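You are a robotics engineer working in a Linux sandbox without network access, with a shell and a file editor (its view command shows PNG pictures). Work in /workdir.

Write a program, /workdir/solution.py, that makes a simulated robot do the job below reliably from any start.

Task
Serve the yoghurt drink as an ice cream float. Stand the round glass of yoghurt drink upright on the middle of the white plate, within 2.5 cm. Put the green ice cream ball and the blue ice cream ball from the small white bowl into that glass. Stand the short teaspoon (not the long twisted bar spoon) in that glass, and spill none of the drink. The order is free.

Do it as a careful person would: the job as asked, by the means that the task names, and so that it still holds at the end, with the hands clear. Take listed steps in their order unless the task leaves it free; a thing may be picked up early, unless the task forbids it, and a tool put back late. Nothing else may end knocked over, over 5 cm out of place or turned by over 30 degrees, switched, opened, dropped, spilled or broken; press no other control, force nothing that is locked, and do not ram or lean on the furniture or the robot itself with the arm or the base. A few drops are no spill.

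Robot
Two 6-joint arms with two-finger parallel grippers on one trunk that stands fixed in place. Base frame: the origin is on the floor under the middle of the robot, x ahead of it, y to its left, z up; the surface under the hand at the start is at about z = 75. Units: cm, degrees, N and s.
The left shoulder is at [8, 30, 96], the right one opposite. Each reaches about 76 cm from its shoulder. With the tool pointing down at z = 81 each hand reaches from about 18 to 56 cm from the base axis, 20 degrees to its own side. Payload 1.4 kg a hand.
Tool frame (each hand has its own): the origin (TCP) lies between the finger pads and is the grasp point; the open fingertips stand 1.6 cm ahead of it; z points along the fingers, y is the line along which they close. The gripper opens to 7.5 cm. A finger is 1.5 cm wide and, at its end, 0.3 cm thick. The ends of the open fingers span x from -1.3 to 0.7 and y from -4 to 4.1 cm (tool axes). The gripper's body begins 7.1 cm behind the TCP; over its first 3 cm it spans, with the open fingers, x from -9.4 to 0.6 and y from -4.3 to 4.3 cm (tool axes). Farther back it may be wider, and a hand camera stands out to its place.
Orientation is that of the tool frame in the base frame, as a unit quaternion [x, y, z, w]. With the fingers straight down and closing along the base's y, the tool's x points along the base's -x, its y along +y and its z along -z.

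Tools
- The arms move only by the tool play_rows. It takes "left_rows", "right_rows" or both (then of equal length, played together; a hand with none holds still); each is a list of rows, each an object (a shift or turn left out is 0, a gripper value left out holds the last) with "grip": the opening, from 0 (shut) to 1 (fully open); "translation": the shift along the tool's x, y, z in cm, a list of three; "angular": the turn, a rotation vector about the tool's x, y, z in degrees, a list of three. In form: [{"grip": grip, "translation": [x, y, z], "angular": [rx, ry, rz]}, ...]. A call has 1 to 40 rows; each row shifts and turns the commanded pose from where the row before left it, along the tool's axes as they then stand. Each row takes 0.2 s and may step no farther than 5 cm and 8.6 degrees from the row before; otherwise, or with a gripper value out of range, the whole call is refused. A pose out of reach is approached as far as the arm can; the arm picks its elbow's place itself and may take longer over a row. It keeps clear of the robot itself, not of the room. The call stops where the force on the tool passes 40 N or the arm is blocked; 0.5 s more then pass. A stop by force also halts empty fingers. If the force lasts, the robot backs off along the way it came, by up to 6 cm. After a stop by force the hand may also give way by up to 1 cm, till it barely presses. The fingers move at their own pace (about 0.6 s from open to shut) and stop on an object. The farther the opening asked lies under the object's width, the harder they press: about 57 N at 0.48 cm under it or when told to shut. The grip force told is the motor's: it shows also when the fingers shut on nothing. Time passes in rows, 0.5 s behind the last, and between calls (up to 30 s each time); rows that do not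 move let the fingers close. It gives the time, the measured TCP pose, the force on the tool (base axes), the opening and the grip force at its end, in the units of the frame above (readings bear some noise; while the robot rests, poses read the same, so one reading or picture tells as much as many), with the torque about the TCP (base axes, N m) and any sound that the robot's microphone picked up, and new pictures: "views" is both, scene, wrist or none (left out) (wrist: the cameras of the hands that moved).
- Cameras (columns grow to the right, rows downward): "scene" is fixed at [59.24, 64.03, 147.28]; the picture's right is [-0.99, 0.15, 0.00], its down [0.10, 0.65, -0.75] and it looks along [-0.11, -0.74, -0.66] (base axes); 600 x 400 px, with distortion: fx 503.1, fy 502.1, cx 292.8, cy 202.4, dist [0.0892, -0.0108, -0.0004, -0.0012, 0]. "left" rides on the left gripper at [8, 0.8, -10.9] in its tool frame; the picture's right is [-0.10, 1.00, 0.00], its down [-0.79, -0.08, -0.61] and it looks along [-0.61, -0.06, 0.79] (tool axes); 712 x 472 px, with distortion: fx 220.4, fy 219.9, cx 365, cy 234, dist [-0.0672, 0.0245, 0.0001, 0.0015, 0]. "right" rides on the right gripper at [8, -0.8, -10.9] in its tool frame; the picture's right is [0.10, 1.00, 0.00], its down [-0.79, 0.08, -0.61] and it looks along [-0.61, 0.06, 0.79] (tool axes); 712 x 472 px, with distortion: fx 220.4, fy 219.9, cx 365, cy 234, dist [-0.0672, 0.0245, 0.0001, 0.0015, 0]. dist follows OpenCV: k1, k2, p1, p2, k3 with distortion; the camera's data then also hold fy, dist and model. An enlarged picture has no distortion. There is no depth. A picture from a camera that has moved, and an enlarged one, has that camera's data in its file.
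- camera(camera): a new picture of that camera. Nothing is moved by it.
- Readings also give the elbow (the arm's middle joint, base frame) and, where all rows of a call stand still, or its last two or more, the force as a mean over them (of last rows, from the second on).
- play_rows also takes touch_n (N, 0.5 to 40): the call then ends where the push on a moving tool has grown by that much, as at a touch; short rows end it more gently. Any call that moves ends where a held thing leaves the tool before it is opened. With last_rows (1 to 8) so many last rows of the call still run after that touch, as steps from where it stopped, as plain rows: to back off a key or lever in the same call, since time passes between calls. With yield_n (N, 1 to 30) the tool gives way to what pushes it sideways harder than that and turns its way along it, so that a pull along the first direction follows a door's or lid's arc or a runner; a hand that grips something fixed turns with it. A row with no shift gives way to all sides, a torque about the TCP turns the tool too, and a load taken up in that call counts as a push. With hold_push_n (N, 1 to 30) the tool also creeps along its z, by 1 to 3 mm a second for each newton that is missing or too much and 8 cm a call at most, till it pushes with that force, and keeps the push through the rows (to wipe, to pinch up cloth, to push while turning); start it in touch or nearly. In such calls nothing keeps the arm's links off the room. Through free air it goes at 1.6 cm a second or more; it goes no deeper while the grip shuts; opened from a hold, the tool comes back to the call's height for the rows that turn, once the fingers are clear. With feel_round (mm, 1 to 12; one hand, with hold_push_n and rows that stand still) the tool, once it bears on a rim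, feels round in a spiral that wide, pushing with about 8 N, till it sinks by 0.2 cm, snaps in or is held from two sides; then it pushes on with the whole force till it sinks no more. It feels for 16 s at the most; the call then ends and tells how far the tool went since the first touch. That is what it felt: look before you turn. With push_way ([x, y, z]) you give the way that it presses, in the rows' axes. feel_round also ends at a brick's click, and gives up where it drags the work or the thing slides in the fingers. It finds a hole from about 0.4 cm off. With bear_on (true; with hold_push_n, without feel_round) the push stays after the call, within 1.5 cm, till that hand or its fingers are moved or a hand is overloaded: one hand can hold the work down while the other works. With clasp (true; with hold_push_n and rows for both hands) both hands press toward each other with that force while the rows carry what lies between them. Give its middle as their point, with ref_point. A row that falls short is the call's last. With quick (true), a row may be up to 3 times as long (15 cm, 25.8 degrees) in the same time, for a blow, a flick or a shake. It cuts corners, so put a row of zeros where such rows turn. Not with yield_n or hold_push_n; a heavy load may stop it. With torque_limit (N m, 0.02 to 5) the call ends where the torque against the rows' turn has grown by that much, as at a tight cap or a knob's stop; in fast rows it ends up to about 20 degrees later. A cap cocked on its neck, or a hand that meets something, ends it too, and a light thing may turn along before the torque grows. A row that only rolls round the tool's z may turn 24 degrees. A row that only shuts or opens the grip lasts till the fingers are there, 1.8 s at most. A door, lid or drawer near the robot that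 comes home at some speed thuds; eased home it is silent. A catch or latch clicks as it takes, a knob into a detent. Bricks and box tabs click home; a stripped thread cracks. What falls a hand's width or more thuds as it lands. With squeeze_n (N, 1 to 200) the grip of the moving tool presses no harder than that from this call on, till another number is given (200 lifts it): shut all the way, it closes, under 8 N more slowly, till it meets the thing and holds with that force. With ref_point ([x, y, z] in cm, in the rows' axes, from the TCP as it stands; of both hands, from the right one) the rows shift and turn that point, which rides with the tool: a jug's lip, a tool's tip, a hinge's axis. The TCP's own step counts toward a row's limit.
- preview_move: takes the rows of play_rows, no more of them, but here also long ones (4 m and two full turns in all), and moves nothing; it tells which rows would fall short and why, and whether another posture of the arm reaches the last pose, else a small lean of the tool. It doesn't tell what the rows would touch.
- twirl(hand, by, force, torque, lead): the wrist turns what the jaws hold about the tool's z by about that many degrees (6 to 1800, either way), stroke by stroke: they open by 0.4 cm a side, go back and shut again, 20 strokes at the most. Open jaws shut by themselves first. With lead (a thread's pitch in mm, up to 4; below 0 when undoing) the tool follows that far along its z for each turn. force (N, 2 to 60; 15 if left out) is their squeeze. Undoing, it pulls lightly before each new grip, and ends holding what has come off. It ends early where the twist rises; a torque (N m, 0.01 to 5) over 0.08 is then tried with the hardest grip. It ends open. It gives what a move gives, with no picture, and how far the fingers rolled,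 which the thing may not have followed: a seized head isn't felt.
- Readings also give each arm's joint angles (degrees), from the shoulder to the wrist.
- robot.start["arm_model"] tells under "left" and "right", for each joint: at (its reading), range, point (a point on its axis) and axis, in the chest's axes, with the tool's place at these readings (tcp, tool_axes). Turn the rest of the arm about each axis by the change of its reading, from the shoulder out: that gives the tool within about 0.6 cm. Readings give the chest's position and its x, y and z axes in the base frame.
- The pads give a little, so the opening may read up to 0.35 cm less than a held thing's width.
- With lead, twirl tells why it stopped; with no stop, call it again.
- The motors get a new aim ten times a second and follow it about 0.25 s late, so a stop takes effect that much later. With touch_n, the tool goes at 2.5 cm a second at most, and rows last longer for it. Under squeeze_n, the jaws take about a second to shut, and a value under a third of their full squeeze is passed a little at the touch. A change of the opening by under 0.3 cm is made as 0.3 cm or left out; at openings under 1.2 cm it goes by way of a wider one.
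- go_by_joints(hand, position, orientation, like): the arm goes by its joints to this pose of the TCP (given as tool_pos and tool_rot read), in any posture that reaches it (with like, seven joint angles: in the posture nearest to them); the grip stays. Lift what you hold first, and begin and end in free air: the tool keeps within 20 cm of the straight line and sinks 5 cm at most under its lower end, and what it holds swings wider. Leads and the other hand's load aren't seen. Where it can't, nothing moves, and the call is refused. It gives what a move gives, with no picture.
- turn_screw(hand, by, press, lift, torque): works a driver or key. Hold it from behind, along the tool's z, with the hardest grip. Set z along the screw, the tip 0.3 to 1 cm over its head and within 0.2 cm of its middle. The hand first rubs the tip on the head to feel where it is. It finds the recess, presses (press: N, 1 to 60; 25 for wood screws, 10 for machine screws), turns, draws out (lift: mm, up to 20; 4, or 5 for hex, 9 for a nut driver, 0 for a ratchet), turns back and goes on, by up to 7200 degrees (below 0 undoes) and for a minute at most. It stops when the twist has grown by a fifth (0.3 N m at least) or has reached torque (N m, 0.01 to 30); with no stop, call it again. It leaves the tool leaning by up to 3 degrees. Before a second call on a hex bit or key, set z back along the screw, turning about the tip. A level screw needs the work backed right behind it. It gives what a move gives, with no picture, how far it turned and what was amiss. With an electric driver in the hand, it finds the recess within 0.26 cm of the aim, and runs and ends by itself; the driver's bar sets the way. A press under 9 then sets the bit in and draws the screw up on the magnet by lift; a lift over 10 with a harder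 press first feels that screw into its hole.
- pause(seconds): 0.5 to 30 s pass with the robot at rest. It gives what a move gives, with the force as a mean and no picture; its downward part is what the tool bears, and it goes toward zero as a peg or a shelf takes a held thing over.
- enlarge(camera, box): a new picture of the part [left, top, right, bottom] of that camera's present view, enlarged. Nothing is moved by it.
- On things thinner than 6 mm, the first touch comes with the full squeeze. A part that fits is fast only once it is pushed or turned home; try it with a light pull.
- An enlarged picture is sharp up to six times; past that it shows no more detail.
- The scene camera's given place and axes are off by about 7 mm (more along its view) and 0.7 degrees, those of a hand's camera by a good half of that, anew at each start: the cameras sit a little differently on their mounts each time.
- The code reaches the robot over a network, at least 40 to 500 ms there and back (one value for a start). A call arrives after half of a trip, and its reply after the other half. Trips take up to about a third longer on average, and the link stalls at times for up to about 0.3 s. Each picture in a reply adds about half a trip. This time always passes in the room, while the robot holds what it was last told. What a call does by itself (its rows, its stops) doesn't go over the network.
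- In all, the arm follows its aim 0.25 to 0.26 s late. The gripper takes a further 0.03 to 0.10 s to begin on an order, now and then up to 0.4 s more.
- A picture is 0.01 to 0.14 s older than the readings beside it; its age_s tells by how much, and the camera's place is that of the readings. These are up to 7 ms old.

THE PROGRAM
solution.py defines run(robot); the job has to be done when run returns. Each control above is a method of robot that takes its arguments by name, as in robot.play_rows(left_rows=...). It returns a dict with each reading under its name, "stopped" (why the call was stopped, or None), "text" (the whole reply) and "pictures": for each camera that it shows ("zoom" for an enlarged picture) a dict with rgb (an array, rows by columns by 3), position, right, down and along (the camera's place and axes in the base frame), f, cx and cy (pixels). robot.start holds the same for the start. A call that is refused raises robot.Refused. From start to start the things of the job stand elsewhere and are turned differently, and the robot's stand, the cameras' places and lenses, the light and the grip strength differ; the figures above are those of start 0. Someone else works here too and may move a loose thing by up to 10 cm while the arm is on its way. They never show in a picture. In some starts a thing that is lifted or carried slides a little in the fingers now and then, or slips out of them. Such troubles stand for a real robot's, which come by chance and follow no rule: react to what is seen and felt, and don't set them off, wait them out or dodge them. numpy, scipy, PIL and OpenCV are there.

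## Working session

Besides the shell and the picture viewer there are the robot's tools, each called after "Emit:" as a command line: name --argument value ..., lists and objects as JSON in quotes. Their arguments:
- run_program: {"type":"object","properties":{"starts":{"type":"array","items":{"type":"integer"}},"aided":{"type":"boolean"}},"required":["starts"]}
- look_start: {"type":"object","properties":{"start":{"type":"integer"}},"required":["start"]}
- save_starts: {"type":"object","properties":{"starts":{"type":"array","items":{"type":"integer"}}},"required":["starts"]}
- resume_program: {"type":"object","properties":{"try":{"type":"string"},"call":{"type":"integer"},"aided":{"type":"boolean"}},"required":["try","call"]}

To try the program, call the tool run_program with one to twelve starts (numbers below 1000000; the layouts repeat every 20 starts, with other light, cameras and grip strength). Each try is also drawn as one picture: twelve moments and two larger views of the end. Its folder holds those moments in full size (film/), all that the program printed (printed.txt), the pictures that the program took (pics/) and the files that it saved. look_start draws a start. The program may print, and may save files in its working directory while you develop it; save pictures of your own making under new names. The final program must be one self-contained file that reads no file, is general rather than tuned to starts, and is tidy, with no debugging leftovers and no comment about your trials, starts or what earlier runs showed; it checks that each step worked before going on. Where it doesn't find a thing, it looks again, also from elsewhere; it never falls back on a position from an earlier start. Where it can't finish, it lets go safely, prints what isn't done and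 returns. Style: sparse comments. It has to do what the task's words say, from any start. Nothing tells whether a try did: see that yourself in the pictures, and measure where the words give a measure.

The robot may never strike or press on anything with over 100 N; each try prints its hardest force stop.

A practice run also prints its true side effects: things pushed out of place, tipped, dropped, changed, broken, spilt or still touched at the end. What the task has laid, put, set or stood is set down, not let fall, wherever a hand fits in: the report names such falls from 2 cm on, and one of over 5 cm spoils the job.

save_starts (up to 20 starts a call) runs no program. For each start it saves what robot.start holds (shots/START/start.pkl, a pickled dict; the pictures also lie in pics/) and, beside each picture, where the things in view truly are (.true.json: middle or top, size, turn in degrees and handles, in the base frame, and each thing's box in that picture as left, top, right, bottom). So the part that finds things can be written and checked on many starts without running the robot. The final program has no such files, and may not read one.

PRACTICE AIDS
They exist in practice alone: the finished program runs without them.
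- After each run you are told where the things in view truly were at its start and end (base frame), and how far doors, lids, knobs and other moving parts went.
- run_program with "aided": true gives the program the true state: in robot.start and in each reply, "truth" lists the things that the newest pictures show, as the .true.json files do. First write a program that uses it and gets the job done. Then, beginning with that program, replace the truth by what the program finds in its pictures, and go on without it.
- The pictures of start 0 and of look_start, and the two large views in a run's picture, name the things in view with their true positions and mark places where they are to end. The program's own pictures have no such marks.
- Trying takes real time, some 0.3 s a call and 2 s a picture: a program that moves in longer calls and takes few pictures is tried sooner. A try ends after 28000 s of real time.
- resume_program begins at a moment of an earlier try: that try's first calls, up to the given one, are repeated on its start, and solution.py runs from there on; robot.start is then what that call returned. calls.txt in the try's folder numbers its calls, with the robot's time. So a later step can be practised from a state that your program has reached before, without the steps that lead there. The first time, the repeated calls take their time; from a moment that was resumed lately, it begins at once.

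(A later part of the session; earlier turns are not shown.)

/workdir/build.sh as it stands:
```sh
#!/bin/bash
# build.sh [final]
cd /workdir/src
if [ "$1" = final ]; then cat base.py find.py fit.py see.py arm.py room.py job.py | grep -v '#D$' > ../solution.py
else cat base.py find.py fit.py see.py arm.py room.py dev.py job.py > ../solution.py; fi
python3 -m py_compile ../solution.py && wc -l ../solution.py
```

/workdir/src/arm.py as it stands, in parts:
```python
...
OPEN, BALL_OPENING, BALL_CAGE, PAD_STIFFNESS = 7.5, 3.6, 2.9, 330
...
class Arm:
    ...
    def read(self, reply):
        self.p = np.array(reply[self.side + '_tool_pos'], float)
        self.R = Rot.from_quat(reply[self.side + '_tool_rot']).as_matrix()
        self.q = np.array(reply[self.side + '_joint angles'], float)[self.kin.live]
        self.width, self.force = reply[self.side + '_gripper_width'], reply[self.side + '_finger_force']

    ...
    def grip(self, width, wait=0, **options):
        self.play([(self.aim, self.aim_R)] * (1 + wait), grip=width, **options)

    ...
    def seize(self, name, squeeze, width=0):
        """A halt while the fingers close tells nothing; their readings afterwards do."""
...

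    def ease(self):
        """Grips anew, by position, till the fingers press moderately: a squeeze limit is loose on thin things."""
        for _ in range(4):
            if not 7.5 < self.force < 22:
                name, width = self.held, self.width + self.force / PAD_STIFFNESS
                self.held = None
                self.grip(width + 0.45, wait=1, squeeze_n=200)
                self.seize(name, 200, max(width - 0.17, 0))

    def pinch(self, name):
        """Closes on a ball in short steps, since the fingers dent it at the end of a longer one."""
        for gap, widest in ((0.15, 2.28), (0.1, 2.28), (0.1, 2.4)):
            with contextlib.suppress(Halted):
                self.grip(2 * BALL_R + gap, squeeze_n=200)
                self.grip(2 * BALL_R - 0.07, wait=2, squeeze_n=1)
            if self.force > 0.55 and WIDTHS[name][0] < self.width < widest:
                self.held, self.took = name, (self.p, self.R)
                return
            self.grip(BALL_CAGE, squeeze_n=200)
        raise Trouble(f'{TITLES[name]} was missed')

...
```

```bash
cd /workdir; cat src/find.py src/fit.py; cat src/room.py
```

```text
TABLE = 75.0
PLATFORM = np.array([[-30, -43, 0], [16, 43, 84]])
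PLATE_R, PLATE_H, PLATE_FLOOR = 8.42, 1.9, 0.6
BOWL_R, BOWL_H, BOWL_FLOOR = 5.8, 4.6, 0.5
BALLS, BALL_R, BALL_IN_HAND = ('green', 'blue'), 1.2, np.array([-0.1, 0, 0.9])
GLASS_Z = np.array([0, 0.3, 0.8, 1.5, 2.2, 3, 4, 5, 6, 7, 8, 8.8])
GLASS_R = np.array([2.66, 3.22, 3.6, 3.88, 3.99, 4.03, 4.0, 3.88, 3.68, 3.45, 3.22, 3.08])
RIM_R, RIM_H, DRINK_R, DRINK_H = 3.1, 9.05, 3.8, 3.2
SPOON_L = 14.0


def channels(rgb):
    """Log brightness, yellowness and greenness."""
    r, g, b = np.log(rgb.astype(np.float32) + 12).transpose(2, 0, 1)
    return np.dstack([(r + g + b) / 3, (r + g) / 2 - b, g - (r + b) / 2])


def tinge(colour, d):
    """How far a difference in those channels looks like a ball's colour: 0 to 1."""
    cold, warm = d[..., 2] - d[..., 1] / 2, d[..., 1] + 2 * d[..., 2] / 3
    return (np.minimum(cold / 0.06, warm / 0.2) if colour == 'green' else np.minimum(cold / 0.15, -d[..., 1] / 0.15)).clip(0, 1)


def blur(img, sigma):
    return cv2.GaussianBlur(img, (0, 0), sigma)


def correlate(img, kernel):
    return cv2.filter2D(img.astype(np.float32), -1, kernel.astype(np.float32), borderType=cv2.BORDER_CONSTANT)


class Plan:
    """A picture resampled onto level planes; rows run along x, columns along y."""

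    def __init__(self, view, xs=(12, 90), ys=(-55, 60), cell=0.2):
        self.view, self.cell = view, cell
        self.x, self.y = np.arange(*xs, cell), np.arange(*ys, cell)
        self.source = channels(view.rgb)
        centre = np.array([self.x.mean(), self.y.mean(), TABLE])
        per_cell = view.K[0, 0] * cell / np.linalg.norm(centre - view.p)
        if per_cell > 1.5:
            self.source = blur(self.source, 0.4 * per_cell)

    @classmethod
    def around(cls, view, centre, reach, cell):
        return cls(view, (centre[0] - reach, centre[0] + reach), (centre[1] - reach, centre[1] + reach), cell)

    def distance(self, centre):
        return np.hypot(self.x[:, None] - centre[0], self.y - centre[1])

    def points(self, z):
        return np.stack(np.broadcast_arrays(self.x[:, None], self.y[None], z), -1)

    def covered(self, z):
        """How far each place lies behind the edge of the robot's platform, as the camera sees it."""
        pts, eye = self.points(z), self.view.p
        overhead = pts + (eye - pts) * np.clip((PLATFORM[1, 2] - z) / (eye[2] - z), 0, 1)
        return np.minimum(PLATFORM[1, 0] - np.minimum(pts[..., 0] + 1, overhead[..., 0]), PLATFORM[1, 1] - np.abs(overhead[..., 1]))

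    def layer(self, z):
        pts = self.points(z)
        px = self.view.project(pts).astype(np.float32)
        img = cv2.remap(self.source, px[..., 0], px[..., 1], cv2.INTER_LINEAR, borderMode=cv2.BORDER_REPLICATE)
        return img, self.view.sees(pts, 2) & (self.covered(z) < 0)

    def offsets(self, reach):
        a = np.arange(-np.ceil(reach / self.cell), np.ceil(reach / self.cell) + 1) * self.cell
        return np.meshgrid(a, a, indexing='ij')

    def ring(self, z, radius, floor=0.012):
        """How well the edges round each place follow a level circle: 1 at most."""
        img, seen = self.layer(z)
        g = blur(img[..., 0], 0.8)
        gx, gy = cv2.Sobel(g, -1, 0, 1) / 8, cv2.Sobel(g, -1, 1, 0) / 8
        norm = seen / (blur(gx * gx + gy * gy, 1.0) + floor ** 2)
        dx, dy = self.offsets(radius + 1)
        k = np.exp(-0.5 * ((np.hypot(dx, dy) - radius) / (0.8 * self.cell)) ** 2)
        k, a = k / k.sum(), 2 * np.arctan2(dy, dx)
        return correlate((gx * gx - gy * gy) * norm, k * np.cos(a)) + correlate(2 * gx * gy * norm, k * np.sin(a))

    def disc(self, img, outer, inner=-1.0):
        r = np.hypot(*self.offsets(outer))
        k = (r <= outer) & (r > inner)
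        return correlate(img, k / k.sum())

    def peaks(self, score, count=3, apart=4.0):
        score, out = score.copy(), []
        for _ in range(count):
            i, j = np.unravel_index(score.argmax(), score.shape)
            out.append((float(score[i, j]), np.array([self.x[i], self.y[j]])))
            score[self.distance(out[-1][1]) < apart] = -np.inf
        return out

    def table_colour(self):
        img, seen = self.layer(TABLE)
        return np.median(img[seen] if seen.any() else self.source.reshape(-1, 3), axis=0)

    def plate(self):
        return self.ring(TABLE + PLATE_H, PLATE_R)

    def bowl(self):
        img, _ = self.layer(TABLE + BOWL_H)
        return self.ring(TABLE + BOWL_H, BOWL_R - 0.1) * np.minimum(self.disc(self.plain(img), BOWL_R - 0.8) / 0.3, 1)

    def glass(self, foot=TABLE):
        ref = self.table_colour()
        img, seen = self.layer(foot + DRINK_H)
        d = img - ref
        drink = np.clip(np.maximum(d[..., 1] / 0.2, (img[..., 0] - 5.35) / 0.1), 0, 1) * (d[..., 0] > -0.3) * (d[..., 1] < 0.6) * seen
        fill = self.disc(drink, DRINK_R - 0.5)
        return fill * (self.ring(foot + RIM_H, RIM_R) + self.ring(foot + DRINK_H, DRINK_R)).clip(0)

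    def plain(self, img):
        """How much each place looks like bare counter or white china."""
        d = img - self.table_colour()
        gx, gy = np.gradient(blur(img[..., 0], 0.2 / self.cell), self.cell)
        odd = (d[..., 0] / 0.7) ** 4 + (d[..., 1] / 0.16) ** 2 + (d[..., 2] / 0.08) ** 2 + (gx * gx + gy * gy) / 0.35 ** 2
        return np.exp(-odd)

    def tint(self, colour, z):
        img, seen = self.layer(z)
        return tinge(colour, img - self.table_colour()) * seen

    def ball(self, colour, z):
        img, tint = self.layer(z)[0], self.tint(colour, z)
        spot = self.disc(tint, BALL_R - 0.2) - 1.5 * self.disc(tint, BALL_R + 1.6, BALL_R + 0.7)
        return spot * np.minimum(self.disc(self.plain(img), BALL_R + 3, BALL_R + 0.7) / 0.5, 1)

    def spoons(self, z=TABLE, headings=range(0, 360, 6), where=True):
        """The likeliest teaspoons, each as score, middle and way from handle to bowl. A part may lie under the platform."""
        (img, seen), depth = self.layer(z + 0.7), self.covered(z + 0.7)
        level = (img[..., 0] * 40).astype(np.uint8)
        ground = cv2.medianBlur(level, 2 * int(3.5 / self.cell) + 1) / 40
        tint = np.linalg.norm(img[..., 1:] - self.table_colour()[1:], axis=-1)
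        mark = np.tanh((np.hypot(img[..., 0] - ground, tint) / 0.2) ** 2) * self.view.sees(self.points(z + 0.7), 2) * (depth < 1.2)
        for score, centre in self.peaks(self.plate(), 1):
            if score > 0.6:
                mark *= np.where(np.abs(self.distance(centre) - PLATE_R) < 1.0, 0.5, 1)
        under, clear = depth > -0.5, seen & (depth < -2)
        metal, plain = np.where(under, 0.55, mark), self.plain(img) * clear
        dx, dy = self.offsets(SPOON_L / 2 + 3)
        best, heading = np.full(seen.shape, -1.0), np.zeros(seen.shape)

        def mean(img, part):
            return correlate(img, part / part.sum())
        for h in np.radians(headings):
            u, v = dx * np.cos(h) + dy * np.sin(h), dy * np.cos(h) - dx * np.sin(h)
            oval, off, handle = np.hypot((u - 4.8) / 2.15, v / 1.45), np.abs(v), (u > -6.6) & (u < 1.8)
            neck, grip = mean(metal, handle & (u > -2) & (off < 0.22)), mean(metal, handle & (u < -2) & (off < 0.3))
            flank = np.maximum(*(mean(mark, handle & (side * v > 0.8) & (side * v < 1.6)) for side in (1, -1)))
            beyond = np.maximum(*(mean(mark, (side * u > 7.7) & (side * u < 10) & (off < 0.4)) for side in (1, -1)))
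            cup = mean(metal, oval < 0.9) - mean(mark, (oval > 1.3) & (oval < 1.8))
            around = (np.abs(u) < 9.5) & (off < 3.5) & (oval > 1.5) & ((off > 1.3) | (u < -8))
            score = cup.clip(0) ** 0.4 * ((neck - flank).clip(0) * (grip - flank).clip(0) * (grip - 0.7 * beyond).clip(0)) ** 0.2
            score *= np.minimum((mean(plain, around) + 0.05) / (0.75 * mean(clear, around) + 0.07), 1)
            score *= (4 - 5 * mean(under, (np.abs(u) < 7) & (off < 0.3))).clip(0, 1)
            heading[score > best], best = h, np.maximum(best, score)
        for score, xy in self.peaks(best * where, 3, 6.0):
            h = heading.flat[self.distance(xy).argmin()]
            way = np.array([np.cos(h), np.sin(h), 0])
            if not self.long_stem(mark, xy + 4.8 * way[:2], h):
                yield score, np.r_[xy, z], way

    def long_stem(self, mark, scoop, heading):
        """Whether the stem runs on past where a teaspoon's would end."""
        angle = heading + np.radians(np.linspace(-12, 12, 33))[:, None, None]
        back, aside = np.arange(3, 17, 0.25)[:, None], np.array([-0.9, 0, 0.9])
        x, y = scoop[0] - back * np.cos(angle) - aside * np.sin(angle), scoop[1] - back * np.sin(angle) + aside * np.cos(angle)
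        across = map_coordinates(mark, [(x - self.x[0]) / self.cell, (y - self.y[0]) / self.cell], order=1)
        ridge = across[..., 1] - across[..., ::2].max(-1)
        ridge = ridge[ridge.sum(1).argmax()]
        return ridge[back[:, 0] > 13].mean() > max(0.4 * ridge[back[:, 0] < 11].mean(), 0.1)


def linear(rgb):
    """Brightness, yellowness and greenness as parts of the picture's usual brightness."""
    r, g, b = rgb.astype(np.float32).transpose(2, 0, 1) / max(np.percentile(rgb[::4, ::4], 75), 60)
    return np.dstack([(r + g + b) / 3, (r + g) / 2 - b, g - (r + b) / 2]).astype(np.float32)


def sample(img, px):
    px = px.astype(np.float32)
    return np.vstack([cv2.remap(img, px[i:i + 30000], None, cv2.INTER_LINEAR, borderMode=cv2.BORDER_REPLICATE) for i in range(0, len(px), 30000)])


def snap(sharp, soft, px, normal, sign, reach, floor):
    """The strongest step across each outline point that is no soft shadow: its place and its weight (0 to 1).

    sign holds the expected change of each channel along the normal; all zeros takes any step."""
    steps = np.linspace(-reach, reach, 2 * int(np.ceil(2 * reach)) + 1)
    along = np.stack([-normal[:, 1], normal[:, 0]], -1)
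    line = px[:, None] + normal[:, None] * steps[None, :, None]

    def rise(img, shifts):
        slope = np.gradient(sum(sample(img, line + k * along[:, None]) for k in shifts) / len(shifts), steps, axis=1)
        return np.where(sign.any(axis=1)[:, None], np.einsum('nsc,nc->ns', slope, sign), np.linalg.norm(slope, axis=2)).clip(0)
    gain = (rise(sharp, (-3, -1.5, 0, 1.5, 3)) - rise(soft, (0,))).clip(0) * (1 - 0.4 * (steps / reach) ** 2)
    k = gain[:, 1:-1].argmax(1) + 1
    lo, top, hi = (gain[np.arange(len(px)), k + i] for i in (-1, 0, 1))
    shift = steps[k] + (steps[1] - steps[0]) * np.clip(0.5 * (lo - hi) / np.minimum(lo - 2 * top + hi, -1e-9), -1, 1)
    return px + normal * shift[:, None], top ** 2 / (top ** 2 + floor ** 2) * (top >= np.maximum(lo, hi))


def fit_outline(view, outline, x0, mean, spread, reaches, floor=0.007, near=1.0):
    """Moves the parameters till outline(x) -> (pixels, normals, signs, visible) lies on the picture's edges.

    Gives the parameters and the share of the visible outline that found its edge."""
    x = np.array(x0, float)
    for reach in reaches:
        sigma = max(0.8, reach / 6)
        px, normal, sign, seen = outline(x)
        if seen.sum() < 12:
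            return x, 0.0
        edge, weight = snap(view.smoothed(sigma), view.smoothed(2 * sigma + 2.5), px, normal, sign, reach, floor / np.sqrt(sigma))
        weight, scale = weight * seen, max(near * 0.7, reach / 4)
        for _ in range(4):
            miss = ((outline(x)[0] - edge) * normal).sum(1)
            J = np.array([((outline(x + d)[0] - edge) * normal).sum(1) - miss for d in np.diag(spread * 0.01)]).T / 0.01
            w = weight / (1 + (miss / scale) ** 2) ** 2 / scale ** 2 * 0.15
            x = x - spread * np.linalg.solve(J.T @ (J * w[:, None]) + np.eye(len(x)), J.T @ (w * miss) + (x - mean) / spread)
    miss = ((outline(x)[0] - edge) * normal).sum(1)
    return x, float((weight * np.exp(-0.5 * (miss / near) ** 2)).sum() / seen.sum())


def trace(view, pts, tangent, outward):
    """Pixels of outline points and their normals, on the side that outward points to."""
    px = view.project(pts)
    t = unit(view.project(pts + 0.02 * tangent) - px + 1e-9)
    normal = np.stack([t[:, 1], -t[:, 0]], -1)
    side = ((view.project(pts + 0.02 * outward) - px) * normal).sum(1)
    return px, normal * np.where(side < 0, -1, 1)[:, None]


CLUTTER_H = 11.0
PROFILES = {
    'plate': np.array([[0, PLATE_FLOOR], [4.3, PLATE_FLOOR], [PLATE_R - 0.2, PLATE_H], [PLATE_R, PLATE_H]]),
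    'bowl': np.array([[0, BOWL_FLOOR], [3.2, BOWL_FLOOR], [3.7, 1.3], [4.5, 2.3], [5.1, 3.5], [BOWL_R - 0.35, BOWL_H], [BOWL_R, BOWL_H]]),
    'glass': np.array([[0, DRINK_H], [2.9, DRINK_H], [2.95, 9.2], [3.3, 9.2], [4.1, 4.0]]),
    'ball': np.array([[0, BALL_R], [0.6, 1.05], [1.05, 0.6], [BALL_R, 0]])}


def box_points(x, y, z):
    return np.stack(np.meshgrid(x, y, z), -1).reshape(-1, 3)


def hand_points(width):
    """Points on the fingers, the gripper's body, the camera and the wrist, in the tool frame."""
    depth = np.array([0, 0.4, 0.8, 1.3, 1.8, 2.3, 2.9, 3.5, 4.2, 5, 6, 7.7])
    thick = np.interp(depth, [0, 2.7, 7.7], [0.25, 0.7, 2.6])
    fingers = [np.c_[0.65 - part * (1.25 + 0.85 * depth), side * (width / 2 + thick), 1.6 - depth] for part in (0, 0.5, 1) for side in (1, -1)]
    return np.vstack(fingers + [box_points(np.linspace(-9.4, 0.6, 5), np.linspace(-4.4, 4.4, 5), [-7.1, -10]),
                                box_points([-8, -1], [-3.5, 3.5], [-14, -19, -24, -28]),
                                box_points([7, 8.7, 10.4], [-2.2, 0, 2.2], [-10.2, -13.4]), box_points([1, 4], [-1.5, 1.5], [-13, -16])])


def glass_points():
    return np.vstack([circle(z, r, 16)[:, :3] for z, r in ((0, 2.9), (0.8, 3.7), (3, 4.15), (6, 3.8), (9.3, 3.4))])


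def spoon_points(centre, way):
    side = np.cross(UP, way)
    return np.vstack([centre + np.linspace(-7, 7, 12)[:, None] * way, centre + 4.8 * way + 1.45 * side, centre + 4.8 * way - 1.45 * side])


def distance_table(profile):
    r, z = np.meshgrid(np.arange(0, 25, 0.05), np.arange(-5, 25, 0.05), indexing='ij')
    inside = z < np.interp(r, *profile.T, right=-9)
    return 0.05 * (distance_transform_edt(~inside) - distance_transform_edt(inside))


class Room:
    """Where things were last seen, and how far points are from them."""

    def __init__(self):
        self.at = {}
        self.tables = {kind: distance_table(profile) for kind, profile in PROFILES.items()}
        self.clutter = None

    def ground(self, p):
        tops = [self.at[n][2] + np.interp(np.linalg.norm(flat(p - self.at[n])), *PROFILES[n].T, right=-9) for n in ('plate', 'bowl') if n in self.at]
        return max(tops + [TABLE])

    def gap(self, pts, name):
        d, table = pts - self.at[name], self.tables[name if name in PROFILES else 'ball']
        i, j = np.hypot(d[..., 0], d[..., 1]) / 0.05, (d[..., 2] + 5) / 0.05
        return table[i.clip(0, table.shape[0] - 1).astype(int), j.clip(0, table.shape[1] - 1).astype(int)].min(-1)

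    def clearance(self, pts, skip=()):
        """The least distance of each set of points from the robot's platform and the things."""
        gaps = [np.linalg.norm(pts - pts.clip(*PLATFORM), axis=-1).min(-1) - 0.5]
        gaps += [self.gap(pts, name) for name in self.at if name not in skip]
        if self.clutter is not None and 'clutter' not in skip:
            corner, cell, distance = self.clutter
            i, j = np.moveaxis(((pts[..., :2] - corner) / cell).clip(0, np.array(distance.shape) - 1).astype(int), -1, 0)
            gaps.append(np.maximum(distance[i, j], pts[..., 2] - TABLE - CLUTTER_H).min(-1))
        return np.min(gaps, axis=0)

    def map_clutter(self, looks, centre, way):
        """Takes whatever shows round the spoon, and is neither bare counter nor known, for a tall thing."""
        shown = free = False
        for look in looks:
            plan = Plan.around(look, centre, 26, 0.25)
            img, seen = plan.layer(TABLE)
            bare = plan.plain(img) > 0.62
            for name, radius, height in (('plate', PLATE_R, PLATE_H), ('bowl', BOWL_R, BOWL_H), ('glass', 4, 9.2)):
                for z in np.linspace(0, height, 4) if name in self.at else ():
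                    scale = (look.p[2] - TABLE) / max(look.p[2] - TABLE - z, 3)
                    bare |= plan.distance(look.p + scale * (self.at[name] - look.p)) < radius * scale + 2.5
            for spot in spoon_points(centre, way):
                bare |= plan.distance(spot) < 2.0
            busy = cv2.morphologyEx((seen & ~bare).astype(np.uint8), cv2.MORPH_CLOSE, np.ones((5, 5), np.uint8)) > 0
            shown, free = shown | seen, free | (seen & ~busy)
        busy = (shown & ~free & (plan.x[:, None] > PLATFORM[1, 0] + 3)).astype(np.uint8)
        busy = cv2.morphologyEx(busy, cv2.MORPH_OPEN, cv2.getStructuringElement(cv2.MORPH_ELLIPSE, (17, 17)), borderValue=0)
        self.clutter = (np.array([plan.x[0], plan.y[0]]), plan.cell, distance_transform_edt(busy == 0) * plan.cell) if busy.any() else None

    def shift_clutter(self, by):
        if self.clutter is not None:
            self.clutter[0][:] += by[:2]
```

```bash
cd /workdir; cat src/see.py src/dev.py; cat tools/lg.sh; cat src/e10.py
```

```text
ANY, DARK, YELLOW = (0.0, 0.0, 0.0), (1.0, 0.0, 0.0), (0.0, -1.5, 0.0)
FINGER_EDGE = np.array([[.65, 1.85, -4], [.65, .68, -1.1], [.65, .22, 1.5], [.65, .13, 1.6], [.65, 0, 1.6], [-.6, 0, 1.6], [-1.7, 0, .4]])
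FINGER_HULL = np.array([[.65, 0, 1.6], [.65, .25, 1.6], [-.6, 0, 1.6], [.65, 2.7, -6.1], [-7, 0, -6.1], [-7, 2.7, -6.1], [.65, 0, -7.1]])
BODY_HULL = np.array([[x, y, z] for x in (0.7, -9.4) for y in (-4.6, 4.6) for z in (-6.6, -10)] + [[-3, y, -15] for y in (-4, 4)])


def circle(z, r, count, sign=ANY):
    a = 2 * np.pi * (np.arange(count) + 0.5) / count
    out = np.c_[np.cos(a), np.sin(a), 0 * a]
    return np.hstack([out * r + z * UP, np.cross(UP, out), out, np.tile(sign, (count, 1)), np.ones((count, 1))])


def contour(eye, z, inset, sign):
    """Where the line of sight grazes the glass."""
    r = np.interp(z, GLASS_Z, GLASS_R) - inset
    slope = (np.interp(z + 0.2, GLASS_Z, GLASS_R) - np.interp(z - 0.2, GLASS_Z, GLASS_R)) / 0.4
    c = (r + slope * (eye[2] - z)) / np.hypot(*eye[:2])
    rows = []
    for side in (1, -1):
        a = np.arctan2(eye[1], eye[0]) + side * np.arccos(c.clip(-1, 1))
        pts, normal = np.c_[r * np.cos(a), r * np.sin(a), z], np.c_[np.cos(a), np.sin(a), -slope]
        rows.append(np.c_[pts, unit(np.cross(normal, pts - eye)), unit(normal), np.tile(sign, (len(z), 1)), np.abs(c) < 0.98])
    return np.vstack(rows)


# An outline's rows hold: place, tangent, outward direction, the step expected there, and whether it shows.
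def glass_outline(eye):
    level = circle(DRINK_H, DRINK_R, 72)
    level[level[:, 6:8] @ eye[:2] < DRINK_R, 9:12] = YELLOW
    return np.vstack([level, circle(RIM_H, RIM_R - 0.15, 32), circle(RIM_H, RIM_R + 0.15, 40),
                      contour(eye, 0.55 + 2.5 * np.linspace(0, 1, 24) ** 1.5, 0.08, YELLOW),
                      contour(eye, np.linspace(3.6, 8.6, 16), 0.03, ANY)])


def plate_outline(eye):
    return np.vstack([circle(PLATE_H, PLATE_R, 200), circle(PLATE_H - 0.6, PLATE_R - 0.9, 60)])


def bowl_outline(eye):
    return np.vstack([circle(BOWL_H, BOWL_R, 100), circle(BOWL_H, BOWL_R - 0.3, 100), circle(BOWL_FLOOR, 3.3, 40)])


def ball_outline(colour):
    def outline(eye):
        rows = circle(0, BALL_R - 0.07, 60, (0, -1, -1.5) if colour == 'green' else (0, 1.5, 0))
        facing = Rot.align_vectors([unit(eye)], [UP])[0].as_matrix()
        rows[:, :9] = (rows[:, :9].reshape(-1, 3, 3) @ facing.T).reshape(-1, 9)
        return rows
    return outline


def scoop_outline(axis, side):
    """The rim of the teaspoon's bowl, round its middle."""
    rows = circle(0, 1, 70)
    u, v = rows[:, :2].T
    pts = np.outer(2.15 * u, axis) + np.outer(1.4 * v * (1 - 0.12 * u), side)
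    rows[:, :9] = np.c_[pts, unit(np.roll(pts, -1, 0) - np.roll(pts, 1, 0)), unit(pts)]
    return lambda eye: rows


class Look(View):
    """A hand camera's picture, with the tool's pose and the part of it that the hand leaves open."""

    def __init__(self, pic, mount, width):
        super().__init__(pic)
        self.tool = self.R @ mount['R'].T
        self.tcp, self.width = self.p - self.tool @ mount['p'], width
        self.remount(mount['error'])
        self.blurs = {}
        cover = np.zeros(self.rgb.shape[:2], np.uint8)
        for hull in ((FINGER_HULL + [0, width / 2, 0]), (FINGER_HULL + [0, width / 2, 0]) * [1, -1, 1], BODY_HULL):
            cv2.fillConvexPoly(cover, cv2.convexHull(self.project(self.tcp + hull @ self.tool.T).astype(np.int32)), 1)
        self.open = cv2.dilate(cover, np.ones((7, 7), np.uint8)) == 0

    def smoothed(self, sigma):
        if sigma not in self.blurs:
            self.blurs[sigma] = blur(linear(self.rgb), sigma)
        return self.blurs[sigma]

    def hiding(self, pts):
        look = copy.copy(self)
        cover = cv2.fillConvexPoly(np.zeros(self.open.shape, np.uint8), cv2.convexHull(self.project(pts).clip(-2000, 2000).astype(np.int32)), 1)
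        look.open = self.open & (cover == 0)
        return look

    def remount(self, error):
        self.p, self.R = self.p + self.tool @ error[:3], self.R @ rotvec([0, 0, error[3]])
        return self

    def tilted(self, tilt):
        look, turn = copy.copy(self), rotvec([*tilt, 0])
        look.p, look.R, look.tool = self.tcp + turn @ (self.p - self.tcp), turn @ self.R, turn @ self.tool
        return look

    def mount_error(self):
        """How the camera sits off its mount, from where the fingers show."""
        steps = [np.linspace(a, b, max(2, int(np.linalg.norm(b - a) / 0.12)), endpoint=False) for a, b in zip(FINGER_EDGE, FINGER_EDGE[1:])]
        edge = np.vstack(steps) + [0, self.width / 2, 0]
        mid, along = (edge[1:] + edge[:-1]) / 2, unit(edge[1:] - edge[:-1])
        pts, tangent = (np.vstack([a, a * [1, -1, 1]]) @ self.tool.T for a in (mid, along))
        side = np.repeat([1, -1], len(mid))[:, None]

        def outline(x):
            look = copy.copy(self).remount(x)
            px = look.project(self.tcp + pts)
            t = unit(look.project(self.tcp + pts + 0.02 * tangent) - px)
            return px, np.c_[-t[:, 1], t[:, 0]] * side, np.tile(DARK, (len(px), 1)), np.ones(len(px), bool)
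        return fit_outline(self, outline, np.zeros(4), np.zeros(4), np.array([.4, .4, .5, .01]), (14, 10, 6, 4, 3), floor=0.028)

    def seeds(self, shape, mean, spread, count):
        """The likeliest of many random poses, by the edges near their outlines."""
        x = mean + spread * np.random.default_rng(0).normal(size=(count, 5))
        rows = shape(self.tilted(mean[3:]).p - mean[:3])
        rows = rows[rows[:, 12] > 0][::3]
        turn = rotvec(np.c_[x[:, 3:], np.zeros(count)])
        pts = self.tcp + (x[:, None, :3] + rows[:, :3] - self.tcp) @ turn
        px, seen = self.project(pts), self.sees(pts, 3)
        t = unit(self.project(pts + 0.02 * rows[:, 3:6]) - px + 1e-9)
        normal = np.stack([t[..., 1], -t[..., 0]], -1)
        normal *= np.sign(((self.project(pts + 0.02 * rows[:, 6:9]) - px) * normal).sum(-1))[..., None]
        gy, gx = np.gradient(self.smoothed(1.0)[..., 0])
        norm = 1 / (blur(gx * gx + gy * gy, 3.0) + 0.006 ** 2)
        lines = blur(np.dstack([(gx * gx - gy * gy) * norm, 2 * gx * gy * norm]), 2.5)
        down, across = (sample(g, px) for g in np.gradient(self.smoothed(3.0), axis=(0, 1)))
        nx, ny = normal[..., 0], normal[..., 1]
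        c, s = np.moveaxis(sample(lines, px), -1, 0)
        step = ((across * nx[..., None] + down * ny[..., None]) * rows[:, 9:12]).sum(-1)
        hit = np.where(rows[:, 9:12].any(axis=1), np.tanh(step / 0.018), c * (nx * nx - ny * ny) + s * 2 * nx * ny)
        score = (hit * seen).sum(1) / (seen.sum(1) + 0.25 * len(rows)) - 0.004 * (((x - mean) / spread) ** 2).sum(1)
        return x[np.argsort(-score)[:5]]

    def measure(self, shape, foot, reach, tilt=(0, 0), height=0.8, lean=4.0):
        """Fits a round thing near foot, and the hand's unread tilt with it. Gives foot, tilt and the fit's score."""
        mean = np.r_[foot, tilt]
        spread = np.array([reach, reach, height, np.radians(lean), np.radians(lean)])

        def outline(x):
            look = self.tilted(x[3:])
            rows = shape(look.p - x[:3])
            pts = rows[:, :3] + x[:3]
            return *trace(look, pts, rows[:, 3:6], rows[:, 6:9]), rows[:, 9:12], look.sees(pts, 4) & (rows[:, 12] > 0)
        fits = [fit_outline(self, outline, x, mean, spread, (12, 8, 5, 3, 2.5)) for x in self.seeds(shape, mean, spread, int(3000 + 700 * reach ** 2))]
        x, score = max(((x, score - 0.01 * max((((x - mean) / spread) ** 2).sum() - 6, 0)) for x, score in fits), key=lambda fit: fit[1])
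        self.debug = outline(x), fits  #D
        return x[:3], x[3:], score

    def afloat(self, colour, foot):
        """How clearly a ball shows on the drink."""
        plan = Plan.around(self, foot, 14, 0.1)
        return float(plan.disc(plan.tint(colour, foot[2] + DRINK_H + 0.4), 0.7)[plan.distance(foot) < 2.9].max())

    def in_hand(self, colour):
        """Whether a ball shows between the fingertips; a highlight may bleach most of it."""
        disc = np.vstack([circle(0, radius, count)[:, :3] for radius, count in ((0.35, 6), (0.65, 12), (0.9, 18))])
        img, px = channels(self.rgb), self.project(self.tcp + self.tool @ BALL_IN_HAND + disc @ self.R.T)
        return np.percentile(tinge(colour, sample(blur(img, 1.5), px[None]) - np.median(img[self.open], axis=0)), 75) > 0.35

    def handle(self, foot):
        """How clearly an unbroken rod, other than the glass's rim, runs from the drink up past the rim."""
        a, b, r, s = np.random.default_rng(0).uniform(size=(4, 8000))
        low, high = (np.c_[radius * np.cos(2 * np.pi * angle), radius * np.sin(2 * np.pi * angle), 0 * angle + z]
                     for angle, radius, z in ((a, 1.8 * np.sqrt(r), DRINK_H), (b, 2.2 + s, RIM_H)))
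        pts = foot + low[:, None] + (high - low)[:, None] * np.linspace(0.3, 1.55, 39)[:, None]
        scale = self.K[0, 0] / np.linalg.norm(foot + 7 * UP - self.p)
        px, img, ridge = self.project(pts), self.smoothed(max(0.7, 0.05 * scale)), 0
        run = px[:, -1] - px[:, 0]
        normal = scale * unit(run)[:, None, ::-1] * [1, -1]
        for aside, width in itertools.product((-0.06, 0, 0.06), (0.16, 0.36)):
            left, middle, right = (sample(img, px + (aside + k * width) * normal) for k in (-1, 0, 1))
            ridge = np.maximum(ridge, np.sqrt(((middle - left) * (middle - right)).sum(-1).clip(0)) / np.maximum(middle[..., 0], 0.5))
        on_rim = np.abs(np.linalg.norm((self.on_plane(px, foot[2] + RIM_H) - foot)[..., :2], axis=-1) - RIM_R) < 0.4
        faintest = np.sort(np.where(on_rim, 1, ridge * self.sees(pts, 6)), axis=1)[:, 3]
        return float((faintest * (on_rim.mean(1) < 0.25) * (np.linalg.norm(run, axis=1) > 2.5 * scale)).max())


import time, pickle
np.set_printoptions(precision=2, suppress=True, linewidth=200)
TRUTH, SPY, FITS = {}, [], []
NAMES = {'plate': 'side plate', 'bowl': 'small bowl', 'glass': 'round glass', 'spoon': 'teaspoon', 'green': 'green ice cream ball', 'blue': 'blue ice cream ball'}
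MOVES = open('moves.txt', 'w')


class Spy:
    def __init__(self, robot):
        self.robot, self.start, self.Refused, self.n, self.t, self.spent = robot, robot.start, robot.Refused, 0, 0, {}
        self.t0 = time.time()
        self.note(robot.start)
        SPY.append(self)

    def note(self, r):
        for t in r.get('truth', []):
            TRUTH[t['name']] = t
        self.t = r.get('time', self.t)
        return r

    def __getattr__(self, name):
        def call(**kw):
            t0 = time.time()
            r = self.note(getattr(self.robot, name)(**kw))
            self.n += 1
            a = self.spent.setdefault(name, [0, 0]); a[0] += 1; a[1] += time.time() - t0
            return r
        return call

    def done(self):
        log('spent', {k: (v[0], round(v[1])) for k, v in self.spent.items()}, round(time.time() - self.t0))


def log(*a):
    line = f'[{SPY[0].n} {SPY[0].t:.0f}s] ' + ' '.join(str(x) for x in a)
    MOVES.write(line + '\n'); MOVES.flush()
    if a[0] in ('spent',):
        print(line)


def rel(name, p):
    t = TRUTH.get(NAMES[name])
    if not t:
        return ''
    c = np.array(t['centre'], float)
    if name not in ('green', 'blue'):
        c[2] = t['foot_top_z'][0]
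    return 'd=' + str(np.array(p) - c[:len(p)])


def log_truth(name):
    t = TRUTH.get(NAMES[name])
    if t:
        log('   TRUE', name, t['centre'], 'yaw', t['yaw'], 'tilt', t['tilt'], t['foot_top_z'])


def log_move(arm, r, p, R, n):
    extra = [l[:160] for l in r['text'].split('\n') if not l.startswith(('time', 'left_', 'right_', 'chest')) and 'allow a turn' not in l]
    MOVES.write(f"    . {SPY[0].n} {arm.side[0]} n={n} p={arm.p} lag={arm.p - p} {np.degrees(logrot(arm.R @ R.T)).round(1)} F={r[arm.side + '_wrist_force']} w={arm.width} {r[arm.side + '_finger_force']} {r['stopped'] or ''} {extra or ''}\n")


def keep(look, **kw):
    FITS.append(dict(n=SPY[0].n, tcp=look.tcp, tool=look.tool, p=look.p, R=look.R, width=look.width, open=np.packbits(look.open), shape=look.open.shape, truth={k: TRUTH.get(v) for k, v in NAMES.items()}, **kw))
    pickle.dump(FITS, open('fits.pkl', 'wb'))


def log_fit(look, name, foot, tilt, score, value=None):
    log('fit', name, foot, 'tilt', np.degrees(tilt).round(1), 'score', round(score, 2), '' if value is None else round(value, 2), rel(name, foot), 'tcp', look.tcp)
    keep(look, name=name, foot=foot, tilt=tilt, score=score, px=look.debug[0][0][look.debug[0][3]])


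def log_spoon(look, c, h, score):
    t = TRUTH.get('teaspoon')
    log('fit spoon', c, round(h), 'score', round(score, 2), rel('spoon', c), round((h - t['yaw'] + 180) % 360 - 180) if t else '', 'tcp', look.tcp)
    keep(look, name='spoon', foot=c, tilt=(0, 0), heading=h, score=score, px=look.project(spoon_points(c + 0.7 * UP, rotvec(np.radians(h) * UP)[:, 0])))


def log_clutter(room):
    pickle.dump(room.clutter, open(f'clutter{SPY[0].n}.pkl', 'wb'))
#!/bin/bash
# lg.sh run from to [all]
f=runs/$1/moves.txt
awk -v a=$2 -v b=$3 -v all=$4 '{n=-1; if ($1==".") n=$2; else {n=$1; gsub(/\[/,"",n)}; n=n+0; if (n>=a && n<=b && (all=="all" || $1!=".")) print}' $f | sed -e 's/; the commanded pose is now the measured one.*//' -e 's/  */ /g' | cut -c1-${W:-190}


def run(robot):
    robot = Spy(robot)
    job = Job(robot)
    job.survey()
    job.room.at['glass'] = job.room.at['plate'] + PLATE_FLOOR * UP
    grasp, spoon, place = job.hover_over_spoon(job.find_spoon())
    held = job.pick_spoon(grasp, spoon)
    arm = held.arm

    def soft(*a, **k):
        with contextlib.suppress(Trouble):
            arm.grip(*a, **k)
        return f'{arm.width}/{arm.force}'
    arm.held = None
    w0 = arm.width + arm.force / 330
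    print('w0', w0, arm.force)
    for squeeze in (4, 6, 8, 10, 13, 16):
        for k in range(2):
            out = [soft(w0 + 0.45, wait=1, squeeze_n=200), soft(w0 - 0.17, wait=3, squeeze_n=200)]
            out += ['>>', soft(0, wait=2, squeeze_n=squeeze), soft(0, wait=6)]
            print(squeeze, *out)
    for under in (0.1, 0.14, 0.18, 0.22, 0.26):
        out = []
        for k in range(4):
            soft(w0 + 0.45, wait=1, squeeze_n=200)
            out.append(soft(w0 - under, wait=3, squeeze_n=200))
        print(under, *out)
```

```bash
cd /workdir; python3 - <<'E'
import re
s=open('src/arm.py').read()
old=s[s.index("    def ease(self):"):s.index("    def pinch(self")]
new='''    def ease(self):
        """Grips anew, by position, till the fingers press moderately, then has them keep that force: a squeeze limit alone is loose on thin things."""
        name = self.held
        for _ in range(4):
            if not 6.5 < self.force < 22:
                self.held, width = None, self.width + self.force / PAD_STIFFNESS
                self.grip(width + 0.45, wait=1, squeeze_n=200)
                self.seize(name, 200, max(width - 0.13, 0))
        with contextlib.suppress(Halted):
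            self.grip(0, wait=2, squeeze_n=max(self.force, 8))

'''
s=s.replace(old,new)
open('src/arm.py','w').write(s)
E
./build.sh
```

```text
1680 ../solution.py
```

Emit:
run_program --starts '[48,50,51,53,55,56]' --aided true

```text
start 48: the program ran to its end; ended at 313 s after 164 calls; force stops 0; side effects: none; picture: runs/036_start48/film.png
truly, at the start (base frame, cm): round glass middle [70.2, -15.9, 79.6], turned -90.0 degrees; side plate middle [31.1, -16.3, 76.0], turned 92.0 degrees; green ice cream ball middle [33.0, -36.0, 76.7], turned -90.0 degrees; blue ice cream ball middle [35.0, -32.0, 76.7], turned -90.0 degrees; teaspoon middle [29.4, 15.6, 75.7], turned -85.0 degrees; glass top [70.2, -15.9, 75.4], turned -90.0 degrees; paper straw middle [42.2, 43.1, 85.8], turned -84.0 degrees; paper straw middle [43.5, 43.5, 85.8], turned -50.0 degrees; paper straw middle [44.2, 44.1, 85.8], turned -37.0 degrees; paper straw middle [39.5, 48.0, 85.8], turned 145.0 degrees; tall glass middle [44.0, 35.0, 82.5], turned -90.0 degrees; paper straw middle [44.7, 44.9, 85.8], turned -26.0 degrees; paper straw middle [40.2, 48.6, 85.8], turned 134.0 degrees; small bowl middle [34.0, -34.0, 77.3], turned -90.0 degrees; mug middle [42.0, 24.5, 79.7], turned 110.0 degrees; paper straw middle [45.0, 45.7, 85.8], turned -14.0 degrees
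truly, at the end (base frame, cm): round glass middle [30.9, -16.4, 80.2], turned -48.0 degrees; side plate middle [31.1, -16.3, 76.0], turned 92.0 degrees; green ice cream ball middle [32.8, -14.8, 78.6], turned 13.0 degrees; teaspoon middle [31.0, -17.2, 82.0], turned 114.0 degrees; glass top [30.9, -16.4, 76.0], turned -48.0 degrees; small bowl middle [34.0, -34.0, 77.3], turned -90.0 degrees; bar spoon middle [38.0, -60.0, 75.4], turned -90.0 degrees; mug middle [42.0, 24.5, 79.7], turned 110.0 degrees
truly, parts that move: kitchen scale tare button slides from 0 (shut) to 2 (open) mm: -0 at the start, -0 to -0 on the way, -0 at the end
[164 313s] spent {'play_rows': (125, 1020), 'camera': (38, 113), 'enlarge': (1, 5)} 1184

start 50: the program ran to its end; ended at 501 s after 240 calls; force stops 0; side effects: none; picture: runs/036_start50/film.png
truly, at the start (base frame, cm): round glass middle [70.2, 4.1, 79.6], turned -90.0 degrees; side plate middle [25.4, 2.5, 76.0], turned 179.0 degrees; green ice cream ball middle [33.0, -16.0, 76.7], turned -90.0 degrees; blue ice cream ball middle [35.0, -12.0, 76.7], turned -90.0 degrees; teaspoon middle [44.6, 27.1, 75.7], turned 165.0 degrees; glass top [70.2, 4.1, 75.4], turned -90.0 degrees; bar spoon middle [38.0, -40.0, 75.4], turned -90.0 degrees; small bowl middle [34.0, -14.0, 77.3], turned -90.0 degrees; crumpled foil lid middle [67.1, -21.1, 75.4], turned -88.0 degrees; sealed ice cream pouch middle [72.2, -35.0, 76.3]; coaster middle [65.5, -50.5, 75.3], turned -70.0 degrees; squeezed yoghurt bottle middle [78.2, -18.8, 76.9], turned 170.0 degrees; mug middle [42.0, 44.5, 79.7], turned 110.0 degrees; coaster middle [77.5, -50.5, 75.3], turned -90.0 degrees
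truly, at the end (base frame, cm): round glass middle [25.1, 2.3, 80.2], turned -155.0 degrees; side plate middle [25.4, 2.5, 76.0], turned 179.0 degrees; blue ice cream ball middle [25.9, 0.0, 78.6], turned -70.0 degrees; teaspoon middle [25.2, 1.5, 82.0], turned 101.0 degrees; mug middle [42.0, 44.5, 79.7], turned 110.0 degrees; bar spoon middle [38.0, -40.0, 75.4], turned -90.0 degrees; window handle middle [9.6, -69.9, 128.7], turned to 0.0 degrees (shut 0.0, open 90.0); opened yoghurt bottle middle [56.5, 35.0, 79.9], turned 80.0 degrees
truly, parts that move: window handle turns from 0 (shut) to 90 (open) degrees: 0 at the start, 0 to 0 on the way, 0 at the end; cold key of the frother slides from 0 (shut) to 2 (open) mm: -0 at the start, -0 to -0 on the way, -0 at the end; syrup pump slides from 0 (shut) to 13 (open) mm: -0 at the start, -0 to -0 on the way, -0 at the end; hot key of the frother slides from 0 (shut) to 2 (open) mm: -0 at the start, -0 to -0 on the way, -0 at the end
trying again: the teaspoon is not where it was
[240 501s] spent {'play_rows': (184, 1498), 'camera': (55, 168), 'enlarge': (1, 4)} 1740

start 51: the program ran to its end; ended at 504 s after 286 calls; force stops 0; side effects: none; picture: runs/036_start51/film.png
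truly, at the start (base frame, cm): round glass middle [70.2, -10.9, 79.6], turned -90.0 degrees; side plate middle [34.0, -10.0, 76.0], turned -90.0 degrees; green ice cream ball middle [33.0, -31.0, 76.7], turned -90.0 degrees; blue ice cream ball middle [35.0, -27.0, 76.7], turned -90.0 degrees; teaspoon middle [21.8, -1.6, 75.7], turned -85.0 degrees; glass top [70.2, -10.9, 75.4], turned -90.0 degrees; small bowl middle [34.0, -29.0, 77.3], turned -90.0 degrees; mug middle [42.0, 29.5, 79.7], turned 110.0 degrees; paper straw middle [42.3, 48.1, 85.8], turned -84.0 degrees; tall glass middle [44.0, 40.0, 82.5], turned -90.0 degrees; paper straw middle [43.5, 48.5, 85.8], turned -50.0 degrees; paper straw middle [44.3, 49.1, 85.8], turned -37.0 degrees; paper straw middle [44.7, 49.8, 85.8], turned -26.0 degrees; paper straw middle [39.5, 53.0, 85.8], turned 145.0 degrees; paper straw middle [45.0, 50.7, 85.8], turned -14.0 degrees; paper straw middle [40.2, 53.6, 85.8], turned 134.0 degrees
truly, at the end (base frame, cm): round glass middle [33.7, -10.1, 80.2], turned -53.0 degrees; side plate middle [34.0, -10.0, 76.0], turned -90.0 degrees; blue ice cream ball middle [36.0, -10.1, 78.6], turned 167.0 degrees; teaspoon middle [34.1, -10.8, 82.0], turned 116.0 degrees; glass top [33.7, -10.1, 76.0], turned -53.0 degrees; bar spoon middle [38.0, -55.0, 75.4], turned -90.0 degrees; small bowl middle [34.0, -28.9, 77.3], turned -89.0 degrees; mug middle [42.0, 29.5, 79.7], turned 110.0 degrees
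truly, parts that move: kitchen scale tare button slides from 0 (shut) to 2 (open) mm: -0 at the start, -0 to -0 on the way, -0 at the end; syrup pump slides from 0 (shut) to 13 (open) mm: -0 at the start, -0 to -0 on the way, -0 at the end
the glass is not there yet: the right arm halted: stopped in row 7 (right hand): the held thing left the tool; the commanded pose is now the measured one
trying again: the teaspoon is not where it was
the teaspoon is not there yet: the left arm halted: stopped in row 13 (left hand): the held thing left the tool; the commanded pose is now the measured one
[286 504s] spent {'play_rows': (211, 1549), 'camera': (66, 132), 'pause': (2, 13), 'enlarge': (7, 27)} 1807

start 53: the program ran to its end; ended at 378 s after 229 calls; force stops 0; side effects: none; picture: runs/036_start53/film.png
truly, at the start (base frame, cm): round glass middle [70.2, 4.1, 79.6], turned -90.0 degrees; side plate middle [33.0, 7.6, 76.0], turned 86.0 degrees; green ice cream ball middle [33.0, -16.0, 76.7], turned -90.0 degrees; blue ice cream ball middle [35.0, -12.0, 76.7], turned -90.0 degrees; teaspoon middle [38.5, 32.0, 75.7], turned 165.0 degrees; glass top [70.2, 4.1, 75.4], turned -90.0 degrees; small bowl middle [34.0, -14.0, 77.3], turned -90.0 degrees; mug middle [42.0, 44.5, 79.7], turned 110.0 degrees; opened yoghurt bottle middle [56.5, 35.0, 79.9], turned 80.0 degrees; crumpled foil lid middle [60.1, 28.2, 75.3], turned -38.0 degrees
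truly, at the end (base frame, cm): round glass middle [33.3, 8.0, 80.2], turned -115.0 degrees; side plate middle [33.0, 7.6, 76.0], turned 86.0 degrees; blue ice cream ball middle [34.1, 5.8, 78.6], turned -96.0 degrees; teaspoon middle [34.3, 6.4, 82.5], turned 127.0 degrees; paper straw middle [42.3, 63.1, 85.8], turned -84.0 degrees; paper straw middle [39.5, 68.0, 85.8], turned 145.0 degrees; paper straw middle [43.5, 63.5, 85.8], turned -50.0 degrees; paper straw middle [40.2, 68.6, 85.8], turned 134.0 degrees; paper straw middle [44.3, 64.1, 85.8], turned -37.0 degrees; paper straw middle [44.7, 64.8, 85.8], turned -26.0 degrees; tall glass middle [44.0, 55.0, 82.5], turned -90.0 degrees; paper straw middle [45.0, 65.7, 85.8], turned -14.0 degrees; paper straw middle [44.2, 68.2, 85.8], turned 48.0 degrees; mug middle [42.0, 44.5, 79.7], turned 110.0 degrees; pint glass middle [42.0, 66.1, 82.5], turned -90.0 degrees; bar spoon middle [38.0, -40.0, 75.4], turned -90.0 degrees
truly, parts that move: window handle turns from 0 (shut) to 90 (open) degrees: 0 at the start, 0 to 0 on the way, 0 at the end; syrup pump slides from 0 (shut) to 13 (open) mm: -0 at the start, -0 to -0 on the way, -0 at the end
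the teaspoon is not there yet: the left arm halted: stopped in row 12 (left hand): the held thing left the tool; the commanded pose is now the measured one
[229 378s] spent {'play_rows': (175, 1237), 'camera': (49, 109), 'pause': (1, 3), 'enlarge': (4, 13)} 1428

start 55: the program ran to its end; ended at 341 s after 204 calls; force stops 0; side effects: none; picture: runs/036_start55/film.png
truly, at the start (base frame, cm): round glass middle [70.2, 4.1, 79.6], turned -90.0 degrees; side plate middle [37.6, 4.3, 76.0], turned 179.0 degrees; green ice cream ball middle [33.0, -16.0, 76.7], turned -90.0 degrees; blue ice cream ball middle [35.0, -12.0, 76.7], turned -90.0 degrees; teaspoon middle [29.4, 31.4, 75.7], turned 9.0 degrees; glass top [70.2, 4.1, 75.4], turned -90.0 degrees; small bowl middle [34.0, -14.0, 77.3], turned -90.0 degrees; mug middle [42.0, 44.5, 79.7], turned 110.0 degrees; opened yoghurt bottle middle [56.5, 35.0, 79.9], turned 80.0 degrees; crumpled foil lid middle [60.1, 28.2, 75.3], turned -38.0 degrees; bar spoon middle [38.0, -40.0, 75.4], turned -90.0 degrees
truly, at the end (base frame, cm): round glass middle [37.6, 4.5, 80.2], turned -107.0 degrees; side plate middle [37.6, 4.3, 76.0], turned 179.0 degrees; green ice cream ball middle [40.0, 5.2, 78.6], turned -81.0 degrees; blue ice cream ball middle [39.5, 2.8, 78.6], turned -114.0 degrees; teaspoon middle [38.0, 3.6, 82.1], turned 155.0 degrees; mug middle [42.0, 44.5, 79.7], turned 110.0 degrees; bar spoon middle [38.0, -40.0, 75.4], turned -90.0 degrees; opened yoghurt bottle middle [56.5, 35.0, 79.9], turned 80.0 degrees
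truly, parts that move: window handle turns from 0 (shut) to 90 (open) degrees: 0 at the start, 0 to 0 on the way, 0 at the end; kitchen scale tare button slides from 0 (shut) to 2 (open) mm: -0 at the start, -0 to -0 on the way, -0 at the end
[204 341s] spent {'play_rows': (162, 1056), 'camera': (41, 96), 'enlarge': (1, 5)} 1205

start 56: the program ran to its end; ended at 361 s after 193 calls; force stops 0; side effects: none; picture: runs/036_start56/film.png
truly, at the start (base frame, cm): round glass middle [70.2, -0.9, 79.6], turned -90.0 degrees; side plate middle [41.2, 2.1, 76.0], turned -13.0 degrees; green ice cream ball middle [33.0, -21.0, 76.7], turned -90.0 degrees; blue ice cream ball middle [35.0, -17.0, 76.7], turned -90.0 degrees; teaspoon middle [27.1, 23.3, 75.7], turned 58.0 degrees; glass top [70.2, -0.9, 75.4], turned -90.0 degrees; mug middle [42.0, 39.5, 79.7], turned 110.0 degrees; small bowl middle [34.0, -19.0, 77.3], turned -90.0 degrees; tall glass middle [44.0, 50.0, 82.5], turned -90.0 degrees; opened yoghurt bottle middle [56.5, 30.0, 79.9], turned 80.0 degrees; paper straw middle [42.3, 58.1, 85.8], turned -84.0 degrees; paper straw middle [43.5, 58.5, 85.8], turned -50.0 degrees; paper straw middle [44.3, 59.1, 85.8], turned -37.0 degrees; paper straw middle [44.7, 59.8, 85.8], turned -26.0 degrees; paper straw middle [45.0, 60.7, 85.8], turned -14.0 degrees; paper straw middle [39.5, 63.0, 85.8], turned 145.0 degrees
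truly, at the end (base frame, cm): round glass middle [41.0, 1.9, 80.2], turned -68.0 degrees; side plate middle [41.2, 2.1, 76.0], turned -13.0 degrees; green ice cream ball middle [43.1, 2.7, 78.6], turned -35.0 degrees; blue ice cream ball middle [42.7, 0.3, 78.6], turned -80.0 degrees; teaspoon middle [41.7, 1.5, 82.0], turned 146.0 degrees; paper straw middle [39.5, 63.0, 85.8], turned 145.0 degrees; paper straw middle [42.3, 58.1, 85.8], turned -84.0 degrees; paper straw middle [40.2, 63.6, 85.8], turned 134.0 degrees; paper straw middle [43.5, 58.5, 85.8], turned -50.0 degrees; paper straw middle [44.3, 59.1, 85.8], turned -37.0 degrees; paper straw middle [44.7, 59.8, 85.8], turned -26.0 degrees; paper straw middle [45.0, 60.7, 85.8], turned -14.0 degrees; pint glass middle [42.0, 61.1, 82.5], turned -90.0 degrees; tall glass middle [44.0, 50.0, 82.5], turned -90.0 degrees; bar spoon middle [38.0, -45.0, 75.4], turned -90.0 degrees; mug middle [42.0, 39.5, 79.7], turned 110.0 degrees
truly, parts that move: window handle turns from 0 (shut) to 90 (open) degrees: 0 at the start, 0 to 0 on the way, 0 at the end
[193 361s] spent {'play_rows': (150, 1236), 'camera': (42, 119), 'enlarge': (1, 4)} 1412
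```

```bash
cd /workdir; grep -n "left the tool" runs/036_start5[13]/moves.txt | cut -c1-200; echo; grep -n "trouble" runs/036_start5[13]/moves.txt | cut -c1-120
```

```text
runs/036_start51/moves.txt:31:    . 27 r n=8 p=[53.48 -9.54 90.45] lag=[ 1.12 -0.29 -0.84] [-0.3  1.  -1.2] F=[-2.2, -0.4, -1.1] w=1.25 0.1 stopped in row 7 (right hand): the held thing left the tool;
runs/036_start51/moves.txt:32:[28 44s] trouble the right arm halted: stopped in row 7 (right hand): the held thing left the tool; the commanded pose is now the measured one
runs/036_start51/moves.txt:279:    . 214 l n=13 p=[26.61 10.57 87.  ] lag=[-0.61  0.01 -0.87] [ 0.2  1.  -0.4] F=[1.5, 0.8, 1.0] w=0.0 4.8 stopped in row 13 (left hand): the held thing left the tool; 
runs/036_start51/moves.txt:280:[215 366s] trouble the left arm halted: stopped in row 13 (left hand): the held thing left the tool; the commanded pose is now the measured one
runs/036_start53/moves.txt:218:    . 171 l n=13 p=[39.58 30.21 86.23] lag=[-0.27  0.04 -1.73] [ 0.6  0.9 -0.2] F=[0.4, -0.7, -0.3] w=0.0 14.4 stopped in row 12 (left hand): the held thing left the too
runs/036_start53/moves.txt:219:[172 284s] trouble the left arm halted: stopped in row 12 (left hand): the held thing left the tool; the commanded pose is now the measured one

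runs/036_start51/moves.txt:32:[28 44s] trouble the right arm halted: stopped in row 7 (right hand): the held thing left 
runs/036_start51/moves.txt:233:[178 286s] trouble the teaspoon is not where it was
runs/036_start51/moves.txt:280:[215 366s] trouble the left arm halted: stopped in row 13 (left hand): the held thing lef
runs/036_start53/moves.txt:219:[172 284s] trouble the left arm halted: stopped in row 12 (left hand): the held thing lef
```

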